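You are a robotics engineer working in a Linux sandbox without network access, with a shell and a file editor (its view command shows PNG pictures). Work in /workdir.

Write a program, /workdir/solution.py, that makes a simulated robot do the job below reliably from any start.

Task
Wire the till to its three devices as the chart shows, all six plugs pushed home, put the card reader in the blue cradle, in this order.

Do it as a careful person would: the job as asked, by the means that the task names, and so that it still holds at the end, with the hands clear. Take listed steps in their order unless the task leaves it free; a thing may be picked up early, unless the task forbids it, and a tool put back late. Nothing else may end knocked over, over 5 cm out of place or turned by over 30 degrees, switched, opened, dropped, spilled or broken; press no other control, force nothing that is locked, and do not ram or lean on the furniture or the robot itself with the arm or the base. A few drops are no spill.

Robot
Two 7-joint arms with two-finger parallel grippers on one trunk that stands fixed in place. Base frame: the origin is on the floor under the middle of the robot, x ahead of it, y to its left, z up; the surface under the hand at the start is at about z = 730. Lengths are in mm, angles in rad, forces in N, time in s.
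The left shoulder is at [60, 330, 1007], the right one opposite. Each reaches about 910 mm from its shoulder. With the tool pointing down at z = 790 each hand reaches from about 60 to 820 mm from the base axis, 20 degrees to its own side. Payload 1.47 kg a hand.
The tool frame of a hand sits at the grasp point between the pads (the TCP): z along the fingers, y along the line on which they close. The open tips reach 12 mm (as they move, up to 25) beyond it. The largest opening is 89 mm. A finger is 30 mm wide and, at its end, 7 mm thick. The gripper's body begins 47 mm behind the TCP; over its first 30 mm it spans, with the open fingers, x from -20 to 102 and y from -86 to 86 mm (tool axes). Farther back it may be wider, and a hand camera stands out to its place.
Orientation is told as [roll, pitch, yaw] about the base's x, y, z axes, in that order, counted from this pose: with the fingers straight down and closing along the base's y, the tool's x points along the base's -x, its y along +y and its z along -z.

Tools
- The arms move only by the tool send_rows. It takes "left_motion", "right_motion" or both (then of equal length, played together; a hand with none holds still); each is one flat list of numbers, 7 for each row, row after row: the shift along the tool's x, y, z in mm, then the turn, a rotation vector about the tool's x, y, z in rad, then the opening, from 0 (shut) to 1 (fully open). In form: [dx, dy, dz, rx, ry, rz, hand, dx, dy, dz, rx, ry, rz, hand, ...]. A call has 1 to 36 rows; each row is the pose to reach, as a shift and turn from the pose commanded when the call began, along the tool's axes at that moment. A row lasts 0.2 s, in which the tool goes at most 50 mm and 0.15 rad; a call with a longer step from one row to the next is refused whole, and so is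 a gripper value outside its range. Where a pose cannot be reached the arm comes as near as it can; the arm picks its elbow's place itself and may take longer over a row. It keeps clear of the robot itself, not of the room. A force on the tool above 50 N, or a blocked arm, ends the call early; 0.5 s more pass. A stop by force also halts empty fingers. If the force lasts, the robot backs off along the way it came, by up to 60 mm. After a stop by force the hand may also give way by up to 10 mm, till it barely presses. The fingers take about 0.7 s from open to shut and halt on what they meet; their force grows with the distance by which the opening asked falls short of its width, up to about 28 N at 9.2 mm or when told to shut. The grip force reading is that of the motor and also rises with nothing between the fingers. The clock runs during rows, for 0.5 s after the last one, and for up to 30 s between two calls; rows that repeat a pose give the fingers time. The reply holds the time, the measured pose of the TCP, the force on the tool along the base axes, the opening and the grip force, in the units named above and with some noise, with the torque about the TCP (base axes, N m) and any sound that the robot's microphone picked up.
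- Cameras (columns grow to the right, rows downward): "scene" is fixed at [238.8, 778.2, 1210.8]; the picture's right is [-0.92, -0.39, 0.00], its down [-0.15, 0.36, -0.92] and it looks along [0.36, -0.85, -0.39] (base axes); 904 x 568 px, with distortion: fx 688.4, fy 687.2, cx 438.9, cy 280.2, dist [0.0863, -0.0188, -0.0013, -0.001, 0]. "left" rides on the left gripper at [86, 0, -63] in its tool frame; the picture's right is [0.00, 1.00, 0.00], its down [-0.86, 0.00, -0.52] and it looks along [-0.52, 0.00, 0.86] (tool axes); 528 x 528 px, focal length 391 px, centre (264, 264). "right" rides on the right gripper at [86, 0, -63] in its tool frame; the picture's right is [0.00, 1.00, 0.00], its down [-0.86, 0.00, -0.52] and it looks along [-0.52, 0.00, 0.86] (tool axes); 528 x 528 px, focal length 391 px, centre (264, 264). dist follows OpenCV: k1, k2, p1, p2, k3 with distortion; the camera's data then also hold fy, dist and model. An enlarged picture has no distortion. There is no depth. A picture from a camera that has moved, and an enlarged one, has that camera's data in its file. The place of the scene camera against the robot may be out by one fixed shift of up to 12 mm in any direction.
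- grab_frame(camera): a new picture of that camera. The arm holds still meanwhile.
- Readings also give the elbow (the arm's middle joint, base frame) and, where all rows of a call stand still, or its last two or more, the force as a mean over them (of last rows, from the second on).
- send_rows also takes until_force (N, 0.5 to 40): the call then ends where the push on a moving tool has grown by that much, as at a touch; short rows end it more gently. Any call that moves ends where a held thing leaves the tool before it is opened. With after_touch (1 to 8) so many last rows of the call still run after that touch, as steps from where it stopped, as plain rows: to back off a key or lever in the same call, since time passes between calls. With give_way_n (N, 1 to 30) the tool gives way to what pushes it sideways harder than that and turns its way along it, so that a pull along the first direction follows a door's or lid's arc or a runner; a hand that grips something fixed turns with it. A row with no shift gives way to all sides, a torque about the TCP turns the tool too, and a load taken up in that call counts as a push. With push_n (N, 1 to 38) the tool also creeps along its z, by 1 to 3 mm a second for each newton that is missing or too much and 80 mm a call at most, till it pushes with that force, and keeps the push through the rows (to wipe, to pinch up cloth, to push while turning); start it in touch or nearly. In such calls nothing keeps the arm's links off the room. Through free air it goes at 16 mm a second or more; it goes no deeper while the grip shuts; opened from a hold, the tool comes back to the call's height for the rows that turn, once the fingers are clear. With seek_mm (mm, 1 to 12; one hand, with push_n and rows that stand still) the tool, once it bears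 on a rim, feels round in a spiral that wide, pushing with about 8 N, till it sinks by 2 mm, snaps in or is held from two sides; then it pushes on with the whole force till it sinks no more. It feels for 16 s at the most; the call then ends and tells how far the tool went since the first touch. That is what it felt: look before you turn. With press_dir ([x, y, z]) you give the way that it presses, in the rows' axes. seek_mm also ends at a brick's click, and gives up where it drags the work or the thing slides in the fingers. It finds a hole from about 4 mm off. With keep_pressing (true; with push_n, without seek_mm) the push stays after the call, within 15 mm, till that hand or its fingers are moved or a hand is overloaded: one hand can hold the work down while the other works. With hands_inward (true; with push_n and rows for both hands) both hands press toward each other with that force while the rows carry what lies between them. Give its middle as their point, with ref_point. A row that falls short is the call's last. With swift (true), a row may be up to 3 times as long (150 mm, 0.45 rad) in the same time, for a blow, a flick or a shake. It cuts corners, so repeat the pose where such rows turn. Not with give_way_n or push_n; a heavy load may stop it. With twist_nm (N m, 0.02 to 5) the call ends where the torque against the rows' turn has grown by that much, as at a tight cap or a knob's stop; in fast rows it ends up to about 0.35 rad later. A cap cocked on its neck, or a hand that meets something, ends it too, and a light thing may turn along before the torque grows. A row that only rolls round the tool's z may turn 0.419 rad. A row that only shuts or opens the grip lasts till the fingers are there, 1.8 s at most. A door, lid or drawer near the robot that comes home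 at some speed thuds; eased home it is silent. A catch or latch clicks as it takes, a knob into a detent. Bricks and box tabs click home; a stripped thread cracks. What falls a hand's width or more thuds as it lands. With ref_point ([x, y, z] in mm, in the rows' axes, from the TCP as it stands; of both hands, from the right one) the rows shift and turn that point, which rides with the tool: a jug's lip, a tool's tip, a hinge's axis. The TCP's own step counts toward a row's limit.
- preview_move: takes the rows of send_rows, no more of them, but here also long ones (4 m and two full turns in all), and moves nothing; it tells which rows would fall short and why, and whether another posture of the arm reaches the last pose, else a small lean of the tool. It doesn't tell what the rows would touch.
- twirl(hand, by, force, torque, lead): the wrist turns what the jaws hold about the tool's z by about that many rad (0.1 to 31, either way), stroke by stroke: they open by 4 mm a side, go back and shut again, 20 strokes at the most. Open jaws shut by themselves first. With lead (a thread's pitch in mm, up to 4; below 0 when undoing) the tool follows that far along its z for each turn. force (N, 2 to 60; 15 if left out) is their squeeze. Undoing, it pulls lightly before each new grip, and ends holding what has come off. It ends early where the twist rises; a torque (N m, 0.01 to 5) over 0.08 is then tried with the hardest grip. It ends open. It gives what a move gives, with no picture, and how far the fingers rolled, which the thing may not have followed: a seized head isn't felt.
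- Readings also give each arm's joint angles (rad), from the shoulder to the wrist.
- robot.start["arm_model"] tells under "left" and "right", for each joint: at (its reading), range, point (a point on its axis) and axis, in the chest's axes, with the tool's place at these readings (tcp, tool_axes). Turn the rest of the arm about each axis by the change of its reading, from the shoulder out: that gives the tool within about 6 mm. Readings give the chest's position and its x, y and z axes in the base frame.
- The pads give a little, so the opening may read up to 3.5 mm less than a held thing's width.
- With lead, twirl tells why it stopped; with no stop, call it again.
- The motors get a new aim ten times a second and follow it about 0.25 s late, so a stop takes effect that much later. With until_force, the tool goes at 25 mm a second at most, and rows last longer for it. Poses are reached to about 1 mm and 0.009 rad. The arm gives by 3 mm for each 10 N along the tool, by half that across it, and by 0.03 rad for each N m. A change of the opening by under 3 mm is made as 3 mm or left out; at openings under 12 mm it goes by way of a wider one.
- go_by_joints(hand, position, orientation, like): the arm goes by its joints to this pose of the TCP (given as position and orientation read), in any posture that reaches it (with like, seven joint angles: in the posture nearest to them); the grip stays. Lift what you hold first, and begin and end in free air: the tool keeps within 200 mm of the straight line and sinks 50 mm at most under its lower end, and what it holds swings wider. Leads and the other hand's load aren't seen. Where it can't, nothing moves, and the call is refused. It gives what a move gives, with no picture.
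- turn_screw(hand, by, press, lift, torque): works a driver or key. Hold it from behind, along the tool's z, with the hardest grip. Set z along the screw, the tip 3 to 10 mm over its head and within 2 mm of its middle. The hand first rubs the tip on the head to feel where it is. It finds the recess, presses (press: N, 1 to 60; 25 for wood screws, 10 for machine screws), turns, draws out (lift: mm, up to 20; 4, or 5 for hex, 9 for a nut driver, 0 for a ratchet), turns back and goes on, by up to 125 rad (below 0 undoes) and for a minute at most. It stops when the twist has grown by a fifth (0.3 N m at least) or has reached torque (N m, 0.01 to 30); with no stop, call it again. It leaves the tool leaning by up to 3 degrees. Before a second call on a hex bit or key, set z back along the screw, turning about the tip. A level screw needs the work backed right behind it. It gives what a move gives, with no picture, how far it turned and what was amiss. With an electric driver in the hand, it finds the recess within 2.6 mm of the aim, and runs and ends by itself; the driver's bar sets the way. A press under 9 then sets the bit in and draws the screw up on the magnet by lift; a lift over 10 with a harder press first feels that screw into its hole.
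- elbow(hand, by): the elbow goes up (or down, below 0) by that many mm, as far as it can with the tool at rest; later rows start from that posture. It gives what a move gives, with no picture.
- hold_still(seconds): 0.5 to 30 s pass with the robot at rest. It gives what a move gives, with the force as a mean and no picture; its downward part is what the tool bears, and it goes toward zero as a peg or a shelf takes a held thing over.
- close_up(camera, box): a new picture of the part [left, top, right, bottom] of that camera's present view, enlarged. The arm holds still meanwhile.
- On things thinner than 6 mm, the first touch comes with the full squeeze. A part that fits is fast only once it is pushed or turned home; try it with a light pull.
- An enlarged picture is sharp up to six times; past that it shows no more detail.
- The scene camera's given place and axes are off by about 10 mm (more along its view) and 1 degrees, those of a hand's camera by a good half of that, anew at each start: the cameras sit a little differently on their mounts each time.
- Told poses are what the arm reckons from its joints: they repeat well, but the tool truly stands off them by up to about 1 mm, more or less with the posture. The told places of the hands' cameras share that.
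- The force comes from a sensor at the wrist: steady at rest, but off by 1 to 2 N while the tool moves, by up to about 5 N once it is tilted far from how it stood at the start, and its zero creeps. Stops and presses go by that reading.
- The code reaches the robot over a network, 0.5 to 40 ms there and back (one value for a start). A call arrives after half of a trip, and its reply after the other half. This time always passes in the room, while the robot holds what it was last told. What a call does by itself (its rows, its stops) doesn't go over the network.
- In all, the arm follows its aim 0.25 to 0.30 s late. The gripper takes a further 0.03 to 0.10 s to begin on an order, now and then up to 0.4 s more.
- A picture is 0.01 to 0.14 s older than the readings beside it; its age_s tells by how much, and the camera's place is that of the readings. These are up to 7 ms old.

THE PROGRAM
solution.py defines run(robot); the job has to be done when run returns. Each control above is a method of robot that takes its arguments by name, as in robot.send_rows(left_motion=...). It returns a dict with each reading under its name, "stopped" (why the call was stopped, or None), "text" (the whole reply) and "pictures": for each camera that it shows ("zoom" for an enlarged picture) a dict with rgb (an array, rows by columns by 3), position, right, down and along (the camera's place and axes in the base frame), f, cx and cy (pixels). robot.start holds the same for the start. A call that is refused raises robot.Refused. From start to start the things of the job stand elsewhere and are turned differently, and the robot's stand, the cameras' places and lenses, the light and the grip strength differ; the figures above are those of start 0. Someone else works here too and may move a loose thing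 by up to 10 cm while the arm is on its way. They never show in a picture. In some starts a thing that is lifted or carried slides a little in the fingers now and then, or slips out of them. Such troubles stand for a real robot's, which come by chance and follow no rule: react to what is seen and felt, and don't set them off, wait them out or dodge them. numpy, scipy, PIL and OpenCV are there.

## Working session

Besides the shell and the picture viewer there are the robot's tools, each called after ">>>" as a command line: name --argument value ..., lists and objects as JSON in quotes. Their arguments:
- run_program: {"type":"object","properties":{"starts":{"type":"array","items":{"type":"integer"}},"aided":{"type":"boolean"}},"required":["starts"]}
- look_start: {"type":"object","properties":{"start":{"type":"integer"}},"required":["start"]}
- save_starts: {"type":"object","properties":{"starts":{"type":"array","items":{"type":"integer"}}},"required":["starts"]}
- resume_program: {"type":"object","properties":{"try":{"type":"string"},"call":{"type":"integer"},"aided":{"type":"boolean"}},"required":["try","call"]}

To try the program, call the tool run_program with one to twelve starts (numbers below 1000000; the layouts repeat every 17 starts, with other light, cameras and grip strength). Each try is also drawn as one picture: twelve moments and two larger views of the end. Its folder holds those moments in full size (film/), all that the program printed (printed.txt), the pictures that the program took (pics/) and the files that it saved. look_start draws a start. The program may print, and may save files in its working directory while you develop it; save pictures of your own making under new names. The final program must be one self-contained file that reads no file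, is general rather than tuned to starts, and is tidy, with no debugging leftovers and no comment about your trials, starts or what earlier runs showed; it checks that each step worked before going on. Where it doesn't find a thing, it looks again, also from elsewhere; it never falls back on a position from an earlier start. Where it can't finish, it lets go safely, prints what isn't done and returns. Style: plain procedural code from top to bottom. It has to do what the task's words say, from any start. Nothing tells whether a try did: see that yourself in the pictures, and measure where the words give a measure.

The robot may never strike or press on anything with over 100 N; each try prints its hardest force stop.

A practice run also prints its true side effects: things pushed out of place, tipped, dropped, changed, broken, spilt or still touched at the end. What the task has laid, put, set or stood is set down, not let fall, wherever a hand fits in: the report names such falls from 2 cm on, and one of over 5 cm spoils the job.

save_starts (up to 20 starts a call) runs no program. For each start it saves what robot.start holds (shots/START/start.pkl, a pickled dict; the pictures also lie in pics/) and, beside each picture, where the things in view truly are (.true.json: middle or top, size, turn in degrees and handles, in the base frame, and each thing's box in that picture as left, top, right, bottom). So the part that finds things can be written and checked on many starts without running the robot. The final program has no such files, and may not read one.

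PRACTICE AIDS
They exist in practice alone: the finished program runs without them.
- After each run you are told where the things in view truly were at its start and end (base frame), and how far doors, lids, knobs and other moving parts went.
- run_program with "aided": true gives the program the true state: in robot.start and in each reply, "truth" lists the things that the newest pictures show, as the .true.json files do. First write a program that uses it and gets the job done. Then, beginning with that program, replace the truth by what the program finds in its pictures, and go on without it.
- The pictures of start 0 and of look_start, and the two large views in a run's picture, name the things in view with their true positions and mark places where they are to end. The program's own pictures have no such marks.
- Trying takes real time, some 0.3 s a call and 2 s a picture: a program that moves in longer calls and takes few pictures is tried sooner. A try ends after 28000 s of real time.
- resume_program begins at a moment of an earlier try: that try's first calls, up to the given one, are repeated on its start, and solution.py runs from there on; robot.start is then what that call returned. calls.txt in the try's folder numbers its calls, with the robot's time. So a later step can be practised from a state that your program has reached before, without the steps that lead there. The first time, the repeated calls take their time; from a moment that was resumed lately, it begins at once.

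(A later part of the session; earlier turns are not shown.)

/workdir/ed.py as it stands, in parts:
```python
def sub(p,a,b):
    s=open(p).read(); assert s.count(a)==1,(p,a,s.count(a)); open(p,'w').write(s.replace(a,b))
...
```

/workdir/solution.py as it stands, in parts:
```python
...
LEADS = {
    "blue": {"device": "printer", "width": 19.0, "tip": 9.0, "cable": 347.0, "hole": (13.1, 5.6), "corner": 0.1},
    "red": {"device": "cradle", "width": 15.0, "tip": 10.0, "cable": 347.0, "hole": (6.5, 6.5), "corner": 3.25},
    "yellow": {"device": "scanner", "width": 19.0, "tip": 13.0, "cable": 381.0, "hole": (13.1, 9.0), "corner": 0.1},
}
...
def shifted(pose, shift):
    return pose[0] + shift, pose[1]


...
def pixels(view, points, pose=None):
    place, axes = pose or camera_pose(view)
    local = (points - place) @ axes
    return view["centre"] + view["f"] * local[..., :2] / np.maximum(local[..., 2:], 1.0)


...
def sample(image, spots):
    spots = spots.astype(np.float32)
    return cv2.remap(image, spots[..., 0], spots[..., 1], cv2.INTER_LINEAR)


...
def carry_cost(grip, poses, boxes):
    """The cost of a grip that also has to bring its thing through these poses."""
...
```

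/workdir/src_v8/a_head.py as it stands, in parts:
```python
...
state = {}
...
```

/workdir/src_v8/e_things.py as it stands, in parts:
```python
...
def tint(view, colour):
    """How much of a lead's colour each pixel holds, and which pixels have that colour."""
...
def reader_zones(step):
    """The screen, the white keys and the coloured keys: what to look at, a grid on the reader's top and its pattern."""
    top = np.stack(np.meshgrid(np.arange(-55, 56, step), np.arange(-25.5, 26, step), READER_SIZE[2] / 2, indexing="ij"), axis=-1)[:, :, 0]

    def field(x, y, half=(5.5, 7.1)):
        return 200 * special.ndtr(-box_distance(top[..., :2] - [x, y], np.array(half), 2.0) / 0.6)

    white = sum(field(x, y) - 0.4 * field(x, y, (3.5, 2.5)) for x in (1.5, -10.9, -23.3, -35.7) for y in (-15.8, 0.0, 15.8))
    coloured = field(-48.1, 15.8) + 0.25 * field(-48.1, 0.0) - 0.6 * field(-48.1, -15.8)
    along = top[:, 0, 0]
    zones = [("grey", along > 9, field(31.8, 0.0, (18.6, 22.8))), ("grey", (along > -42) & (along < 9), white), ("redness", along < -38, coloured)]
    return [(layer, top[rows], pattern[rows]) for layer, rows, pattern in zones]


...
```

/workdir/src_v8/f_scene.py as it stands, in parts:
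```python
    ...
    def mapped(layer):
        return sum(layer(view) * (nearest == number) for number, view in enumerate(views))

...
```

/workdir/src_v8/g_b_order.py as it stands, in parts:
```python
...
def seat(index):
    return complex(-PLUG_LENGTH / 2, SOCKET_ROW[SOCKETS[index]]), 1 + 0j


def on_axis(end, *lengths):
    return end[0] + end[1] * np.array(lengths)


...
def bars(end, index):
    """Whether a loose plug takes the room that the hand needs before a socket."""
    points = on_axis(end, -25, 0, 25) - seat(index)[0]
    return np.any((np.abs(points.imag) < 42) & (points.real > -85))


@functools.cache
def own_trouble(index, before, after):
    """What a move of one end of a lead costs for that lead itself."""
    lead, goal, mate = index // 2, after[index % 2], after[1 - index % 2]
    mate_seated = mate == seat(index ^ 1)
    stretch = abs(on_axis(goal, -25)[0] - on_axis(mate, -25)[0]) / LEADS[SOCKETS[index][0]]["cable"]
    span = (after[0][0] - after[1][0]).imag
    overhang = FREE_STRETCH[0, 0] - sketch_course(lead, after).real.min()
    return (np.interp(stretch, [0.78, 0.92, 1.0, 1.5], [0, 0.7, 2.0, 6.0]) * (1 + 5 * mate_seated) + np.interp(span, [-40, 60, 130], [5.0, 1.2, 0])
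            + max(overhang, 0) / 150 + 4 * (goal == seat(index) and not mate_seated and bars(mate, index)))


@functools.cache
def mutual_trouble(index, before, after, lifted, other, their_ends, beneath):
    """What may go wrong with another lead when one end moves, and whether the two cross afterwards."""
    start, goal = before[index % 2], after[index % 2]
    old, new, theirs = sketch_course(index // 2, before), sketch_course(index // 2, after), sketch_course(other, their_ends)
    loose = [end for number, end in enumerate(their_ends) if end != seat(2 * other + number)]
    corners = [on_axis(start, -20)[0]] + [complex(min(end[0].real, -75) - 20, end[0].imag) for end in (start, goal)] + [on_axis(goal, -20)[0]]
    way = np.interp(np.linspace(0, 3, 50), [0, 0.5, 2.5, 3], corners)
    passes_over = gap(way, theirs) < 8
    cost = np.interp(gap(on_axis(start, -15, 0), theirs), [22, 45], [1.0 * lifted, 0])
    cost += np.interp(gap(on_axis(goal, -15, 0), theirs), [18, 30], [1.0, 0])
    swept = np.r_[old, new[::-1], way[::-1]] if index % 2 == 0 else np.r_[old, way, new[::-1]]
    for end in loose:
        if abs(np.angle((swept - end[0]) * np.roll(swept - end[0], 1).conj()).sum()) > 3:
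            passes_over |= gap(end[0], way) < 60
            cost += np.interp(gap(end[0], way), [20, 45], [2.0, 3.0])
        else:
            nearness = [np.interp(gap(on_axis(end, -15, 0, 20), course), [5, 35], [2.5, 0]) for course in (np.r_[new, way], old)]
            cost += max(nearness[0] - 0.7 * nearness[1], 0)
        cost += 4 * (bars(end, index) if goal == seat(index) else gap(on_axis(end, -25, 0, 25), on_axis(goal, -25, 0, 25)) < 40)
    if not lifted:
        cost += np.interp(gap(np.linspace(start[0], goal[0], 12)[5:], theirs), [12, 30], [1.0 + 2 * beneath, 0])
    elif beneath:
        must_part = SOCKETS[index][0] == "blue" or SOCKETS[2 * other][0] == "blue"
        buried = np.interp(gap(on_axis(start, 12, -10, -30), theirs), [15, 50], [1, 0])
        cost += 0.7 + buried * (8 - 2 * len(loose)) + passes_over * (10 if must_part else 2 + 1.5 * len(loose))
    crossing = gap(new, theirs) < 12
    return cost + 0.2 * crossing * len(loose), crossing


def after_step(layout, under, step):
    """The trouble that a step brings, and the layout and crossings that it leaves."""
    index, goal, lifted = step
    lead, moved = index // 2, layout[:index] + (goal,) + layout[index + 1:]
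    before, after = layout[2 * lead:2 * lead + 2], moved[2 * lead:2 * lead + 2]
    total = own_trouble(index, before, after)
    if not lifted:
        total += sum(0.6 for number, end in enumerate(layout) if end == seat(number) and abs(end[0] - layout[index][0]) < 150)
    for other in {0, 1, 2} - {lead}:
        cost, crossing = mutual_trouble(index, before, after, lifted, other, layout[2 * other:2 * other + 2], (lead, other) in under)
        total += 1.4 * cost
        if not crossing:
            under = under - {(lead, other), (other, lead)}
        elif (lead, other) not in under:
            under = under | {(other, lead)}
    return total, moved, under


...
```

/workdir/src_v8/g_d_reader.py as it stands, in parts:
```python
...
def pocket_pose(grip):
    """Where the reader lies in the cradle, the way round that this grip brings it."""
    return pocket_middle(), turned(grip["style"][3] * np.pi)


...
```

```bash
cd /workdir && cat src/h_do.py
```

```text
# ---------------------------------------------------------------- handling

def over_table(hand, opening):
    """Height of the fingertips' lowest corner over the table."""
    place, axes = tool_pose(hand)
    return (place + axes[:, 2] * finger_reach(opening))[2] - 15 * abs(axes[2, 0]) - state["table"]


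def lower(hand, depth, force=3.0):
    """Go gently down by `depth` at most; tells whether something was touched."""
    goal = shifted(tool_pose(hand), -depth * Z)
    if depth > 14 and not move(hand, shifted(goal, 10 * Z), step=5.0, until_force=force + 1):
        return True
    move(hand, goal, step=1.5, until_force=force)
    return bool(state["reply"]["stopped"])


def let_go(hand, opening):
    """Open the fingers and draw them off the way they came."""
    set_fingers(hand, opening)
    move(hand, backed(tool_pose(hand), 20), step=5.0, until_force=8.0)
    move(hand, backed(tool_pose(hand), 50))
    state["load"] = None


def set_down(hand, opening):
    """Lower what the hand holds until it rests, and let go."""
    if grip_width(hand) > 2:
        lower(hand, max(over_table(hand, grip_width(hand)), 0) + 3)
    let_go(hand, opening)


def hover(grip):
    """Bring the hand over its grip with the fingers ready, and take a picture."""
    hand, above = grip["hand"], backed(grip["tool"], HOVER)
    if not (travel(hand, above, grip["wrist"]) or move(hand, above)):
        return None
    return look(hand)


def reaimed(grip, pose):
    """The same grip on a thing that has been seen more exactly, leaning with it if there is room; or None."""
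    along, height, lean, flip = grip["style"]
    for share in (1.0, 0.5, 0.0):
        tool = grip_pose(pose, grip["width"], along, height, lean - share * dip(pose) * (1 - 2 * flip), flip)
        print('  reaim', (tool[0] - grip['tool'][0]).round(1), round(angle_between(tool[1], grip['tool'][1]), 3), round(dip(pose), 2))  #D
        as_planned = np.linalg.norm(tool[0] - grip["tool"][0]) < 8 and angle_between(tool[1], grip["tool"][1]) < 0.15
        if as_planned or (clearance(way_in(tool), grip["opening"], grip["boxes"]) > 1
                          and path_strain(grip["hand"], [tool], grip["wrist"])[1] < MOST_STRAIN):
            return dict(grip, tool=tool)
    return None


def reach_down(grip):
    """Bring the open fingers down round a thing; a low grip takes its height from a touch of the table."""
    hand, height = grip["hand"], grip["style"][1]
    move(hand, backed(grip["tool"], HOVER - 25), opening=grip["opening"], rest=2)
    move(hand, backed(grip["tool"], 35), step=20.0)
    if not move(hand, backed(grip["tool"], 7), step=5.0, until_force=4.0):
        return False
    if height > CABLE_HEIGHT:
        return move(hand, grip["tool"], step=2.0, until_force=4.0) or tool_pose(hand)[0][2] < grip["tool"][0][2] + 2.5
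    move(hand, shifted(grip["tool"], 4 * Z), step=2.0, until_force=4.0)
    touched = lower(hand, over_table(hand, grip["opening"]) + 3.5)
    error = over_table(hand, grip["opening"])
    print('  touch', touched, round(error + state['table'], 1))  #D
    if touched and abs(state["table"] + error - state["origin"][2] - 0.5) < 3:
        state["table"] += error
    move(hand, shifted(tool_pose(hand), (height + 0.8) * Z))
    return error < 6


def see_loose_plug(view, plug):
    """A plug's pose from close by, or None. A twisted cable may hold its rear off the table."""
    colour, guess = plug["colour"], plug["pose"]
    trial = fit_plug(view, colour, guess, np.diag([4, 4, 0.5, 0.03, 0.2, 0.15]))[0]
    if dip(trial):
        guess = shifted(trial, along_sight(view, trial[0], guess[0][2] + 12 * abs(dip(trial))))
    pose, seen = fit_plug(view, colour, guess, np.diag([4, 4, 0.2, 0.03, 0.05, 0.15]))
    check_truth(colour + ' plug', pose, seen)  #D
    if seen <= 0.4:
        return None
    if plug["socket"] in state["ajar"]:
        return pose[0] + 0.7 * PLUG_LENGTH * pose[1][1, 0] * Y, plug["pose"][1]
    return pose[0], turned(heading(pose[1][:, 0]), dip(pose))


def take_plug(plug, grip):
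    """Pick a plug up by its sides; gives the grip as it turned out, or None."""
    view = hover(grip)
    pose = view and see_loose_plug(view, plug)
    grip = pose and reaimed(grip, pose)
    if grip is None:
        return None
    hand = grip["hand"]
    if reach_down(grip):
        state["load"] = grip
        width = set_fingers(hand, 0.0)
        print('  width', width)  #D
        if width > grip["width"] + 1.2 and over_table(hand, width) < CABLE_HEIGHT:
            set_fingers(hand, grip["opening"])
            move(hand, shifted(tool_pose(hand), 4.5 * Z))
            width = set_fingers(hand, 0.0)
        if -3.0 < width - grip["width"] < 1.2:
            if grip["style"][1] < CABLE_HEIGHT:
                pose = shifted(pose, along_sight(view, pose[0], state["table"] + PLUG_HEIGHT / 2 + 12 * abs(dip(pose))))
            grip["hold"] = compose(inverse(tool_pose(hand)), pose)
            return grip
    let_go(hand, grip["opening"])
    return None


def still_held(grip):
    return -4 < grip_width(grip["hand"]) - grip["width"] < 0.11 * grip["width"]


def held_pose(grip):
    return compose(tool_pose(grip["hand"]), grip["hold"])


def haul(hand, pose, step):
    """A move with a load. If the load catches, the move ends and that is noted."""
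    arrived = move(hand, pose, step=step, until_force=CARRY_FORCE)
    state["caught"] |= bool(state["reply"]["stopped"])
    return arrived


def carry(grip, poses, step=25.0):
    """Take the held thing through these poses, stopping if it catches or slips out."""
    return all(haul(grip["hand"], holding(grip, pose), step) and still_held(grip) for pose in poses)


def way_to(grip, goal, height, back):
    """Poses that lift the held thing to `height`, keep it `back` from the devices and end over the goal."""
    start, limit = held_pose(grip), state["origin"][0] - back
    up = np.array([start[0][0], start[0][1], state["table"] + height])
    poses = [(up, start[1])]
    if up[0] > limit + 5:
        poses.append((np.r_[limit, up[1:]], start[1]))
    return poses + [(np.array([min(goal[0][0], limit), goal[0][1], up[2]]), goal[1])]


def see_in_hand(grip, colour, view):
    """Measure how the plug has slid or tipped between the fingers; tells whether it was seen."""
    tool, (place, axes) = tool_pose(grip["hand"]), grip["hold"]
    expected = compose(tool, (place * [1, 0, 1], axes))
    sight = unit((expected[0] - camera_pose(view)[0]) @ expected[1])
    spread = np.diag([0.0, 0.3, 0.0, 0.01, 0.2, 0.01])
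    spread[:3, 0], spread[:3, 2] = 5.0 * np.cross(sight, Y), 0.2 * sight
    pose, seen = fit_plug(view, colour, expected, spread, flanks=False)
    print('  in hand', (pose[0] - expected[0]).round(2), cv2.Rodrigues(expected[1].T @ pose[1])[0].ravel().round(3), seen)  #D
    if seen > 0.25:
        grip["hold"] = compose(inverse(tool), pose if angle_between(pose[1], expected[1]) > 0.045 else (pose[0], expected[1]))
    return seen > 0.25


def creep(hand, shift):
    """A small step on from the pose last commanded; gives the force on the tool afterwards."""
    row = [*(tool_pose(hand)[1].T @ shift).tolist(), 0.0, 0.0, 0.0, state["opening"][hand] / FULL_OPENING]
    return np.array(act("send_rows", **{hand + "_motion": row})[hand + "_ft_force"])


def press(grip, socket):
    """Step the plug ahead, giving way sideways, until it has snapped home or will go no farther.

    Tells whether it is in the hole at all, and not just bearing on the face beside it.
    """
    hand, home = grip["hand"], seated_pose(socket)[0]
    free, load, heard, touch = creep(hand, 0 * X), np.zeros(3), len(state["heard"]), np.inf
    for _ in range(40):
        load = creep(hand, np.r_[1.0, np.clip(0.12 * load[1:], -0.5, 0.5)]) - free
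        depth = (held_pose(grip)[0] - home)[0]
        touch = min(touch, depth) if -load[0] > 2 else np.inf if -load[0] < 1 else touch
        snapped = "snap" in state["heard"][heard:]
        entered = snapped or socket in state["ajar"] or depth - touch > 2
        print('  press', (held_pose(grip)[0] - home).round(1), load.round(1), 'SNAP' * snapped, cv2.Rodrigues(held_pose(grip)[1])[0].ravel().round(3))  #D
        if -load[0] > (14 if snapped else PUSH_FORCE if entered else 11.5) or depth > 9 or not still_held(grip):
            break
    creep(hand, 0.16 * load[0] * X)
    if snapped:
        state["snapped"].add(socket)
    return entered


def line_up(grip, socket):
    """Hold the plug before its socket and measure both in one picture; tells whether the push can follow."""
    hand, colour = grip["hand"], socket[0]
    if not carry(grip, [shifted(seated_pose(socket), np.array([-LEADS[colour]["tip"] - 29, 0, -1.5]))], step=5.0):
        return False
    view = look(hand, held_pose(grip)[0] + 8 * X, 70.0)
    seen = see_in_hand(grip, colour, view)
    place = find_socket([view], colour, state["sockets"][socket], 1.5)
    show_in_hand(view, grip, colour, place)  #D
    if place is not None:
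        print('  socket slid', (0.7 * along_sight(view, place, state["table"] + SOCKET_HEIGHT)).round(2))  #D
        state["sockets"][socket] = place + 0.7 * along_sight(view, place, state["table"] + SOCKET_HEIGHT)
        state["origin"][0] += 0.4 * (state["sockets"][socket] - state["origin"])[0]
    return seen and clearance([holding(grip, seated_pose(socket))], grip["width"], fixed_boxes(DEVICE_BOXES)) > 2


def push_home(grip, socket):
    """Feel for the hole round where it was seen and push the plug in; tells whether it went in."""
    hand, tip, home = grip["hand"], LEADS[socket[0]]["tip"], seated_pose(socket)
    haul(hand, holding(grip, shifted(home, -(tip + 12) * X)), 4.0)
    for across, up in ((0, 0), (0, 0), (0, 1.8), (0, -1.8), (1.7, 0), (-1.7, 0), (0, 3.6), (0, -3.6)):
        for gap in (7.0, 5.0, 3.0):
            move(hand, holding(grip, shifted(home, np.array([-tip - gap, across, up]))), step=2.0)
        print('  try', socket, across, up)  #D
        if press(grip, socket):
            return True
        # The face tells how far ahead the plug really is; a picture's error lies along the line of sight.
        error = (held_pose(grip)[0] - home[0])[0] + tip - 1
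        grip["hold"] = compose(inverse(tool_pose(hand)), shifted(held_pose(grip), np.clip(error, -6, 6) * np.array([-1, 0, 0.5])))
        print('  face error', round(error, 1))  #D
        move(hand, shifted(tool_pose(hand), -7 * X), step=2.0, until_force=25.0)
        if not still_held(grip):
            break
    return False


def leave_in_socket(grip, socket):
    let_go(grip["hand"], grip["width"] + 16)
    return note_socket(grip["hand"], socket)


def draw_out(grip, socket):
    """Pull a plug that will not snap home straight out again; tells whether it came."""
    hand, start = grip["hand"], tool_pose(grip["hand"])
    move(hand, shifted(start, -40 * X), step=2.0, until_force=25.0)
    if not still_held(grip) or tool_pose(hand)[0][0] > start[0][0] - 20:
        return False
    state["seated"].discard(socket)
    del state["ajar"][socket]
    state["heard"] = ""
    return True


def insert_plug(plan):
    socket = plan["thing"]["socket"]
    grip = take_plug(plan["thing"], plan["grip"])
    if grip is None:
        return False
    if socket in state["ajar"]:
        press(grip, socket)
        if socket in state["snapped"] or not draw_out(grip, socket):
            return leave_in_socket(grip, socket)
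    if carry(grip, way_to(grip, shifted(seated_pose(socket), -60 * X), 48.0, 75.0)) and line_up(grip, socket) and push_home(grip, socket):
        return leave_in_socket(grip, socket)
    if still_held(grip) and held_pose(grip)[0][0] > state["origin"][0] - 100:
        carry(grip, [shifted(held_pose(grip), (state["origin"][0] - 110 - held_pose(grip)[0][0]) * X)])
    set_down(grip["hand"], grip["opening"])
    return False


def shift_plug(plan):
    grip = take_plug(plan["thing"], plan["grip"])
    if grip is None:
        return False
    arrived = carry(grip, way_to(grip, plan["spot"], 42.0, 75.0))
    set_down(grip["hand"], grip["opening"])
    return arrived


def pull_plug(plan):
    grip, colour = plan["grip"], plan["thing"]["colour"]
    pose = compose(grip["tool"], grip["hold"])
    view = hover(grip)
    if view is None:
        return False
    points = patch(pose, (-12, 12), (-9, 9), 1.0)
    cable = points[sample(tint(view, colour)[1].astype(np.float32), pixels(view, points[None]))[0] > 0.5]
    grip = reaimed(grip, (cable.mean(axis=0), pose[1])) if len(cable) > 40 else None
    if grip is None:
        return False
    hand, drawn = grip["hand"], False
    if reach_down(grip):
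        state["load"] = grip
        if 0.5 < set_fingers(hand, 0.0) < 6:
            start = shifted(tool_pose(hand), 4 * Z)
            drawn = move(hand, start) and haul(hand, shifted(start, plan["spot"][0] - plan["thing"]["pose"][0]), 5.0)
    let_go(hand, grip["opening"])
    return drawn


def see_reader_in_hand(grip):
    """The reader's pose in the tool frame as a picture shows it, or None."""
    guesses = [nudged(held_pose(grip), np.array([slide, 0, drop, 0, pitch, 0])) for slide, drop, pitch in itertools.product(
        np.arange(-60.0, 61.0, 4.0), np.arange(-12.0, 7.0, 2.0), np.arange(-0.45, 0.46, 0.075))]
    pose = fit_reader(look(grip["hand"]), guesses, np.array([6, 1, 3, 0.02, 0.1, 0.02]))
    if pose: print('  reader in hand', (pose[0] - held_pose(grip)[0]).round(1), cv2.Rodrigues(held_pose(grip)[1].T @ pose[1])[0].ravel().round(3))  #D
    return pose and compose(inverse(tool_pose(grip["hand"])), pose)


def gripped_as_seen(grip):
    """Whether the reader just gripped lies where it was seen from above; a doubtful case passes at its second try."""
    seen = see_reader_in_hand(grip)
    miss = np.linalg.norm(seen[0] - grip["hold"][0]) if seen else 0.0
    if seen and miss < 7:
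        grip["sight error"] = compose(inverse(seen), grip["hold"])
        return True
    return miss < 15 and setbacks(held_pose(grip)[0], grip["hand"]) > 0


def follow_slide(grip):
    """Take in how the reader has slid or tipped between the fingers since they shut on it."""
    seen = see_reader_in_hand(grip)
    hold = seen and compose(seen, grip.get("sight error", (np.zeros(3), np.eye(3))))
    if hold and (np.linalg.norm(hold[0] - grip["hold"][0]) > 3 or angle_between(hold[1], grip["hold"][1]) > 0.04):
        grip["hold"] = hold


def see_lying_reader(view, reader):
    """The reader's pose from close by, or None if it has been moved."""
    guesses = [shifted(reader["pose"], np.array(shift)) for shift in itertools.product(np.arange(-6.0, 7.0, 2.0), repeat=3)]
    return fit_reader(view, guesses, np.array([4, 4, 3, 0.06, 0.06, 0.1]))


def take_reader(reader, grip):
    """Pick the reader up by its sides, if it still lies as it was seen; gives the grip as it turned out, or None."""
    view = hover(grip)
    pose = view and see_lying_reader(view, reader)
    if pose: check_truth('card reader', pose, 0)  #D
    grip = pose and reaimed(grip, pose)
    if grip is None:
        return None
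    hand = grip["hand"]
    if reach_down(grip):
        state["load"] = grip
        set_fingers(hand, 0.0)
        grip["hold"] = compose(inverse(tool_pose(hand)), pose)
        if still_held(grip) and gripped_as_seen(grip):
            return grip
    let_go(hand, grip["opening"])
    return None


def put_back(grip, pose):
    """Return the reader to where it was taken from, over the cables and plugs, and set it down."""
    if still_held(grip):
        height = max(held_pose(grip)[0][2] + 5 - state["table"], READER_SIZE[2] / 2 + 37)
        if carry(grip, way_to(grip, level(pose), height, 77.0)):
            carry(grip, [(np.r_[pose[0][:2], state["table"] + height], level(pose)[1])])
    set_down(grip["hand"], grip["opening"])


def shift_reader(plan):
    grip = take_reader(plan["thing"], plan["grip"])
    if grip is None:
        return False
    rise = max(plan["thing"]["pose"][0][2] - plan["spot"][0][2], 0.0) + 20
    arrived = carry(grip, way_to(grip, plan["spot"], READER_SIZE[2] / 2 + rise, 75.0) + [shifted(plan["spot"], 20 * Z)])
    set_down(grip["hand"], grip["opening"])
    return arrived


def drag_reader(plan):
    grip, view = plan["grip"], hover(plan["grip"])
    if not (view and see_lying_reader(view, plan["thing"])):
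        return False
    hand, draw = grip["hand"], plan["spot"][0] - plan["thing"]["pose"][0]
    move(hand, backed(grip["tool"], HOVER - 25), opening=0.0, rest=4)
    move(hand, backed(grip["tool"], 10), step=5.0, until_force=4.0)
    drawn = lower(hand, 16.0) and move(hand, shifted(tool_pose(hand), draw), step=4.0, push_n=6.0)
    move(hand, backed(tool_pose(hand), 50))
    return drawn


def lies_in_cradle(hand):
    """Whether the reader is seen lying flat on the floor of the cradle's pocket."""
    travel(hand, looking_at(pocket_middle() + 14 * Z, 250, 0.8, 0.0))
    pose = find_reader(look(hand))
    if pose is None:
        return False
    offset = pose[0] - pocket_middle()
    print('  in cradle?', offset.round(1), pose[1][:, 2].round(3))  #D
    return bool(np.all(np.abs(offset) < [10, 7, 4]) and pose[1][2, 2] > np.cos(0.07))


def lay_in_pocket(grip, pocket):
    """Lower the reader from over the pocket, lined up anew if it bears on the rim; tells whether it got down."""
    for _ in range(3):
        follow_slide(grip)
        if not carry(grip, [shifted(pocket, 23 * Z)]):
            break
        lower(grip["hand"], 27.0)
        print('  lowered', (held_pose(grip)[0] - pocket[0]).round(1))  #D
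        if held_pose(grip)[0][2] < pocket[0][2] + 4.5:
            return True
        carry(grip, [shifted(pocket, 27 * Z)])
    return False


def cradle_reader(plan):
    grip = take_reader(plan["thing"], plan["grip"])
    if grip is None:
        return False
    start, pocket = held_pose(grip), pocket_pose(grip)
    over = shifted(pocket, 27 * Z)
    if np.linalg.norm(start[0] - pocket[0]) < 50:
        arrived = carry(grip, [(np.r_[start[0][:2], max(over[0][2], start[0][2] + 5)], start[1]), over])
    else:
        before = shifted(over, -165 * X)
        arrived = carry(grip, way_to(grip, before, max(start[0][2] - state["table"] + 15, READER_SIZE[2] / 2 + 37), 77.0))
        if arrived:
            follow_slide(grip)
            arrived = carry(grip, [before, over])
    if arrived and lay_in_pocket(grip, pocket):
        let_go(grip["hand"], READER_SIZE[1] + 14)
        state["stowed"] = lies_in_cradle(grip["hand"])
    else:
        put_back(grip, start)
    return state["stowed"]


# ---------------------------------------------------------------- the job

def perform(plan):
    """Carry out a plan and remember a failure. Plugs that may have been tugged loose are due for a look and a push."""
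    print('DO', plan['do'].__name__, plan['thing'].get('colour', ''), plan['thing'].get('socket', ''), plan['grip']['hand'], np.round(plan['grip']['style'], 2), plan['thing']['pose'][0].round(), plan['spot'][0].round() if 'spot' in plan else '', 'call', state['calls'])  #D
    done = plan["do"](plan)
    print('RESULT', done)  #D
    if not done:
        state["setbacks"].append((compose(plan["grip"]["tool"], plan["grip"]["hold"])[0], plan["grip"]["hand"]))
    if "spot" in plan:
        state["shifts"].append(plan["thing"].get("socket"))
    tugged = {socket for socket in state["seated"] if "pop" in state["heard"] or (state["caught"] and socket[0] == plan["thing"].get("colour"))}
    inspect(tugged)
    state["ajar"] = {socket: seated_pose(socket) for socket in tugged & state["seated"]} | state["ajar"]
    state.update(heard="", caught=False)


def work():
    """Look, plan one step and do it, until a last look shows the job done or nothing more can be tried."""
    idle = 0
    for _ in range(45):
        scene = survey()
        if (state["stowed"] and not not_home()) or idle == 2:
            return
        plan = plan_wiring(scene) if not_home() else plan_stowing(scene)
        idle = 0 if plan else idle + 1
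        if plan:
            perform(plan)


def run(robot):
    state.clear()
    state.update(robot=robot, reply=robot.start, opening=dict.fromkeys(SIDE, FULL_OPENING), table=730.0, busy="left",
                 camera_fix={}, lens={}, wood={}, seated=set(), snapped=set(), ajar={}, stowed=False, heard="",
                 caught=False, setbacks=[], shifts=[], series=[], load=None)
    start_debug()  #D
    try:
        if find_devices():
            work()
        else:
            print("Not done: the till's sockets were not found.")
    except robot.Refused as refusal:
        print("The robot refused a move:", refusal)
        if state["load"]:
            set_down(state["load"]["hand"], state["load"]["opening"])
    for hand in SIDE:
        rest(hand)
    for colour, device in not_home():
        print(f"Not done: the {colour} plug is not home in the {device}.")
    if not state["stowed"]:
        print("Not done: the card reader is not in its cradle.")
    elif not not_home():
        print("The till is wired and the card reader lies in its cradle.")
```

```bash
cd /workdir && grep -n -A3 'as refusal' src/b_arms.py; cat > fix_tidy.py <<'EOF'
from ed import sub
import glob,re
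s=open('src/b_arms.py').read()
s=re.sub(r'except state\["robot"\]\.Refused as refusal:\n[^\n]*#D\n','except state["robot"].Refused:\n',s)
open('src/b_arms.py','w').write(s)
sub('src/g_b_order.py','def own_trouble(index, before, after):','def own_trouble(index, after):')
sub('src/g_b_order.py','total = own_trouble(index, before, after)','total = own_trouble(index, after)')
sub('src/e_things.py','''    zones = [("grey", along > 9, field(31.8, 0.0, (18.6, 22.8))), ("grey", (along > -42) & (along < 9), white), ("redness", along < -38, coloured)]
''','''    screen = field(31.8, 0.0, (18.6, 22.8))
    zones = [("grey", along > 9, screen), ("grey", (along > -42) & (along < 9), white), ("redness", along < -38, coloured)]
''')
sub('src/g_b_order.py','''    return (np.interp(stretch, [0.78, 0.92, 1.0, 1.5], [0, 0.7, 2.0, 6.0]) * (1 + 5 * mate_seated) + np.interp(span, [-40, 60, 130], [5.0, 1.2, 0])
            + max(overhang, 0) / 150 + 4 * (goal == seat(index) and not mate_seated and bars(mate, index)))
''','''    return (np.interp(stretch, [0.78, 0.92, 1.0, 1.5], [0, 0.7, 2.0, 6.0]) * (1 + 5 * mate_seated)
            + np.interp(span, [-40, 60, 130], [5.0, 1.2, 0]) + max(overhang, 0) / 150
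            + 4 * (goal == seat(index) and not mate_seated and bars(mate, index)))
''')
sub('src/g_b_order.py','''    corners = [on_axis(start, -20)[0]] + [complex(min(end[0].real, -75) - 20, end[0].imag) for end in (start, goal)] + [on_axis(goal, -20)[0]]
''','''    drawn_back = [complex(min(end[0].real, -75) - 20, end[0].imag) for end in (start, goal)]
    corners = [on_axis(start, -20)[0], *drawn_back, on_axis(goal, -20)[0]]
''')
sub('src/h_do.py','''    tugged = {socket for socket in state["seated"] if "pop" in state["heard"] or (state["caught"] and socket[0] == plan["thing"].get("colour"))}
''','''    tugged = {socket for socket in state["seated"]
              if "pop" in state["heard"] or (state["caught"] and socket[0] == plan["thing"].get("colour"))}
''')
EOF
python fix_tidy.py; grep -n 'own_trouble' -r src *.py | grep -v '^solution\|fix_tidy'; tail -c 200 src/e_things.py | cat -A | tail -3; grep -n -B3 -A3 'shown = {colour' src/f_scene.py; grep -n -B3 -A6 'options = \[(carry_cost' src/g_d_reader.py; sed -n 100,116p src/g_b_order.py
```

```text
115:        except state["robot"].Refused as refusal:
116-            print('refused', hand, above[0].round(), refusal)  #D
117-            if detour:
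118-                return False
src/g_b_order.py:52:def own_trouble(index, after):
src/g_b_order.py:100:    total = own_trouble(index, after)
src/g_b_order.py:180:    own_trouble.cache_clear()
sol_debug.py:1065:def own_trouble(index, before, after):
sol_debug.py:1109:    total = own_trouble(index, before, after)
sol_debug.py:1187:    own_trouble.cache_clear()
uesses += [(camera + distance * ray - axes @ [-48.1, -15.8, READER_SIZE[2] / 2], axes) for axes in turns]$
    return fit_reader(view, guesses, np.array([4, 4, 5, 0.1, 0.1, 0.1])) if guesses else None$
203-        return sum(layer(view) * (nearest == number) for number, view in enumerate(views))
204-
205-    covered = mapped(lambda view: hidden(view, grid, covers + ([scene["reader"]["box"]] if scene["reader"] else []), 2.0)) > 0
206:    shown = {colour: mapped(lambda view: sample(tint(view, colour)[1].astype(np.float32), pixels(view, grid))) * ~covered for colour in LEADS}
207-    coloured = sum(shown.values()) > 0.3
208-    scene["cables"] = coloured & (mapped(lambda view: hidden(view, grid, loose_boxes(scene), 2.0)) == 0)
209-    for colour in LEADS:
77-
78-def plan_cradle(scene):
79-    boxes = fixed_boxes(DEVICE_BOXES + BORDER_BOXES)
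80:    options = [(carry_cost(grip, [shifted(pocket_pose(grip), np.array(shift)) for shift in ([-165, 0, 26], [0, 0, 26], [0, 0, 0])], boxes), grip)
81-               for grip in reader_grips(scene, firm=True)]
82-    cost, grip = min(options + [(np.inf, None)], key=lambda option: option[0])
83-    return {"do": cradle_reader, "thing": scene["reader"], "grip": grip, "cost": cost} if np.isfinite(cost) else None
84-
85-
86-def plan_stowing(scene):
    total = own_trouble(index, after)
    if not lifted:
        total += sum(0.6 for number, end in enumerate(layout) if end == seat(number) and abs(end[0] - layout[index][0]) < 150)
    for other in {0, 1, 2} - {lead}:
        cost, crossing = mutual_trouble(index, before, after, lifted, other, layout[2 * other:2 * other + 2], (lead, other) in under)
        total += 1.4 * cost
        if not crossing:
            under = under - {(lead, other), (other, lead)}
        elif (lead, other) not in under:
            under = under | {(other, lead)}
    return total, moved, under


def series_cost(sketch, steps, limit=np.inf):
    """What a series of steps costs; the sum is given up once it passes `limit`."""
    layout, under = sketch["layout"], sketch["under"]
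    total = 0.0 if steps[0] in sketch["ready"] else 20.0
```

```bash
cd /workdir && cat > fix_tidy2.py <<'EOF'
from ed import sub
sub('src/f_scene.py','''    shown = {colour: mapped(lambda view: sample(tint(view, colour)[1].astype(np.float32), pixels(view, grid))) * ~covered for colour in LEADS}
''','''    shown = {colour: mapped(lambda view: sample(tint(view, colour)[1].astype(np.float32), pixels(view, grid))) * ~covered
             for colour in LEADS}
''')
sub('src/g_d_reader.py','''    options = [(carry_cost(grip, [shifted(pocket_pose(grip), np.array(shift)) for shift in ([-165, 0, 26], [0, 0, 26], [0, 0, 0])], boxes), grip)
''','''    way = np.array([[-165, 0, 26], [0, 0, 26], [0, 0, 0]])
    options = [(carry_cost(grip, [shifted(pocket_pose(grip), shift) for shift in way], boxes), grip)
''')
s=open('src/e_things.py').read().rstrip('\n')+'\n\n\n'
open('src/e_things.py','w').write(s)
EOF
python fix_tidy2.py; grep -n 'refusal' src/b_arms.py; ./build.sh final && python lint.py; diff -r src src_v8 | grep -v pycache | head -80; sed -n 1,110p solution.py
```

```text
1869 solution.py
unused local plan_insert scene 1238
max len 140 over 140: 0 over 120 56
spacing 1025 def sketched(pose):
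[(1232, 'def in_the_open(pose):'), (1285, 'if in_the_open(spot):'), (1857, 'print("Not done: the till\'s sockets were not found.")'), (1859, 'print("The robot refused a move:", refusal)'), (1865, 'print(f"Not done: the {colour} plug is not home in the {device}.")'), (1867, 'print("Not done: the card reader is not in its cradle.")'), (1869, 'print("The till is wired and the card reader lies in its cradle.")')]
'e():\n        print("The till is wired and the card reader lies in its cradle.")\n'
diff -r src/b_arms.py src_v8/b_arms.py
115c115,116
<         except state["robot"].Refused:
---
>         except state["robot"].Refused as refusal:
>             print('refused', hand, above[0].round(), refusal)  #D
diff -r src/e_things.py src_v8/e_things.py
153,154c153
<     screen = field(31.8, 0.0, (18.6, 22.8))
<     zones = [("grey", along > 9, screen), ("grey", (along > -42) & (along < 9), white), ("redness", along < -38, coloured)]
---
>     zones = [("grey", along > 9, field(31.8, 0.0, (18.6, 22.8))), ("grey", (along > -42) & (along < 9), white), ("redness", along < -38, coloured)]
204,205d202
< 
< 
diff -r src/f_scene.py src_v8/f_scene.py
206,207c206
<     shown = {colour: mapped(lambda view: sample(tint(view, colour)[1].astype(np.float32), pixels(view, grid))) * ~covered
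<              for colour in LEADS}
---
>     shown = {colour: mapped(lambda view: sample(tint(view, colour)[1].astype(np.float32), pixels(view, grid))) * ~covered for colour in LEADS}
diff -r src/g_b_order.py src_v8/g_b_order.py
52c52
< def own_trouble(index, after):
---
> def own_trouble(index, before, after):
59,61c59,60
<     return (np.interp(stretch, [0.78, 0.92, 1.0, 1.5], [0, 0.7, 2.0, 6.0]) * (1 + 5 * mate_seated)
<             + np.interp(span, [-40, 60, 130], [5.0, 1.2, 0]) + max(overhang, 0) / 150
<             + 4 * (goal == seat(index) and not mate_seated and bars(mate, index)))
---
>     return (np.interp(stretch, [0.78, 0.92, 1.0, 1.5], [0, 0.7, 2.0, 6.0]) * (1 + 5 * mate_seated) + np.interp(span, [-40, 60, 130], [5.0, 1.2, 0])
>             + max(overhang, 0) / 150 + 4 * (goal == seat(index) and not mate_seated and bars(mate, index)))
70,71c69
<     drawn_back = [complex(min(end[0].real, -75) - 20, end[0].imag) for end in (start, goal)]
<     corners = [on_axis(start, -20)[0], *drawn_back, on_axis(goal, -20)[0]]
---
>     corners = [on_axis(start, -20)[0]] + [complex(min(end[0].real, -75) - 20, end[0].imag) for end in (start, goal)] + [on_axis(goal, -20)[0]]
100c98
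<     total = own_trouble(index, after)
---
>     total = own_trouble(index, before, after)
diff -r src/g_d_reader.py src_v8/g_d_reader.py
80,81c80
<     way = np.array([[-165, 0, 26], [0, 0, 26], [0, 0, 0]])
<     options = [(carry_cost(grip, [shifted(pocket_pose(grip), shift) for shift in way], boxes), grip)
---
>     options = [(carry_cost(grip, [shifted(pocket_pose(grip), np.array(shift)) for shift in ([-165, 0, 26], [0, 0, 26], [0, 0, 0])], boxes), grip)
diff -r src/h_do.py src_v8/h_do.py
426,427c426
<     tugged = {socket for socket in state["seated"]
<               if "pop" in state["heard"] or (state["caught"] and socket[0] == plan["thing"].get("colour"))}
---
>     tugged = {socket for socket in state["seated"] if "pop" in state["heard"] or (state["caught"] and socket[0] == plan["thing"].get("colour"))}
"""Wire the till to its printer, cradle and scanner, then lay the card reader in the cradle.

Lengths are in mm, angles in rad, forces in N. A pose is a pair (position, axes), with the
axes as the columns of a matrix. Plugs and the reader have x along their length and z up.
"""
import functools
import itertools
import random

import cv2
import numpy as np
from scipy import ndimage, sparse, special
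from scipy.optimize import least_squares
from scipy.spatial.transform import Rotation

# The leads as the chart shows them: the device each one serves, its plugs and its sockets.
LEADS = {
    "blue": {"device": "printer", "width": 19.0, "tip": 9.0, "cable": 347.0, "hole": (13.1, 5.6), "corner": 0.1},
    "red": {"device": "cradle", "width": 15.0, "tip": 10.0, "cable": 347.0, "hole": (6.5, 6.5), "corner": 3.25},
    "yellow": {"device": "scanner", "width": 19.0, "tip": 13.0, "cable": 381.0, "hole": (13.1, 9.0), "corner": 0.1},
}
PLUG_LENGTH, PLUG_HEIGHT, PLUG_ROUNDING, SLEEVE_LENGTH, CABLE_HEIGHT = 30.0, 15.0, 3.3, 10.0, 4.0
# The devices stand in a row with their sockets toward the robot: mm to the left of the till's middle socket.
SOCKET_ROW = {("blue", "printer"): 290.0, ("blue", "till"): 75.0, ("red", "till"): 0.0,
              ("yellow", "till"): -75.0, ("red", "cradle"): -215.0, ("yellow", "scanner"): -345.0}
SOCKETS = [socket for colour in LEADS for socket in SOCKET_ROW if socket[0] == colour]
SOCKET_HEIGHT, SOCKET_RIM = 24.0, 0.75
READER_SIZE = np.array([118.0, 56.0, 28.0])
# The room the devices take, from the table under the till's middle socket: depth, left, height (from, to).
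DEVICE_BOXES = [
    (0, 200, -112, 112, 0, 49), (33, 200, -108, 108, 0, 133),                                   # till
    (0, 150, 235, 345, 0, 49), (28, 150, 237, 343, 0, 130),                                     # printer
    (0, 22, -258, -172, 0, 50), (0, 165, -257, -173, 0, 38), (154, 165, -257, -173, 0, 43),     # cradle
    (0, 92, -384, -306, 0, 47), (31, 97, -379, -311, 0, 141),                                   # scanner
]
# The goods at both ends of the free stretch of counter, and the boards that lean behind it.
BORDER_BOXES = [(-152, 1, -800, -544, 0, 27), (-122, -28, -800, -562, 0, 114), (-270, 200, 590, 800, 0, 70),
                (190, 330, -230, 260, 0, 270), (99, 300, -800, -408, 0, 80), (140, 300, -800, -408, 0, 330)]
FREE_STRETCH = np.array([[-262.0, -545.0], [130.0, 590.0]])
POCKET = np.array([88.0, 0.0, 6.0])  # the floor of the cradle's pocket, from its socket

X, Y, Z = np.eye(3)
TOOL_DOWN = np.diag([-1.0, 1.0, -1.0])
SIDE = {"left": 1, "right": -1}
FULL_OPENING = 89.0
TRAVEL_HEIGHT = 225.0
MOST_STRAIN = 1.0
HOVER = 90.0
CARRY_FORCE, PUSH_FORCE = 5.5, 26.0
MAP_STEP = 2.0
CAMERA_PLACE = np.array([86.2, 0.0, -63.3])
CAMERA_AXES = np.array([[0, 1, 0], [-0.8556, 0, -0.5177], [-0.5177, 0, 0.8556]]).T
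# Straight pieces of one open finger's outline in the tool frame; the other is its mirror image.
FINGER_EDGES = np.array([
    [[9.0, 44.4, 10.85], [-10.0, 44.4, 10.85]],
    [[-14.32, 44.4, 6.0], [-14.32, 44.4, -14.0]],
    [[15.4, 51.6, 10.0], [15.4, 51.6, 0.0]],
    [[15.4, 47.0, 11.0], [15.4, 49.5, 11.0]],
])

state = {}


# ---------------------------------------------------------------- geometry

def turned(yaw, pitch=0.0, roll=0.0):
    return Rotation.from_euler("xyz", [roll, pitch, yaw]).as_matrix()


def tool_axes(yaw, lean=0.0):
    """Fingers down, closing across the heading `yaw`, their tips leaning ahead by `lean`."""
    return turned(yaw, -lean) @ TOOL_DOWN


def heading(direction):
    return float(np.arctan2(direction[1], direction[0]))


def unit(vectors):
    return vectors / (np.linalg.norm(vectors, axis=-1, keepdims=True) + 1e-9)


def compose(outer, inner):
    return outer[0] + outer[1] @ inner[0], outer[1] @ inner[1]


def inverse(pose):
    return -pose[1].T @ pose[0], pose[1].T


def shifted(pose, shift):
    return pose[0] + shift, pose[1]


def nudged(pose, step):
    """The pose after a shift and a turn along its own axes."""
    return compose(pose, (step[:3], cv2.Rodrigues(step[3:6])[0]))


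def angle_between(axes, other):
    return float(np.linalg.norm(cv2.Rodrigues(axes.T @ other)[0]))


def box_distance(points, half, rounding=0.0):
    """Signed distance of points from a rounded box about the origin."""
    outside = np.abs(points) - half + rounding
    return np.linalg.norm(np.maximum(outside, 0), axis=-1) + np.minimum(outside.max(axis=-1), 0) - rounding


# ---------------------------------------------------------------- arms
```

```bash
cd /workdir && rm -rf src_v9 && cp -r src src_v9 && cp solution.py solution_final_v9.py && md5sum solution.py
```

```text
72cb9c53a51e5f098ddacb598c048f67  solution.py
```

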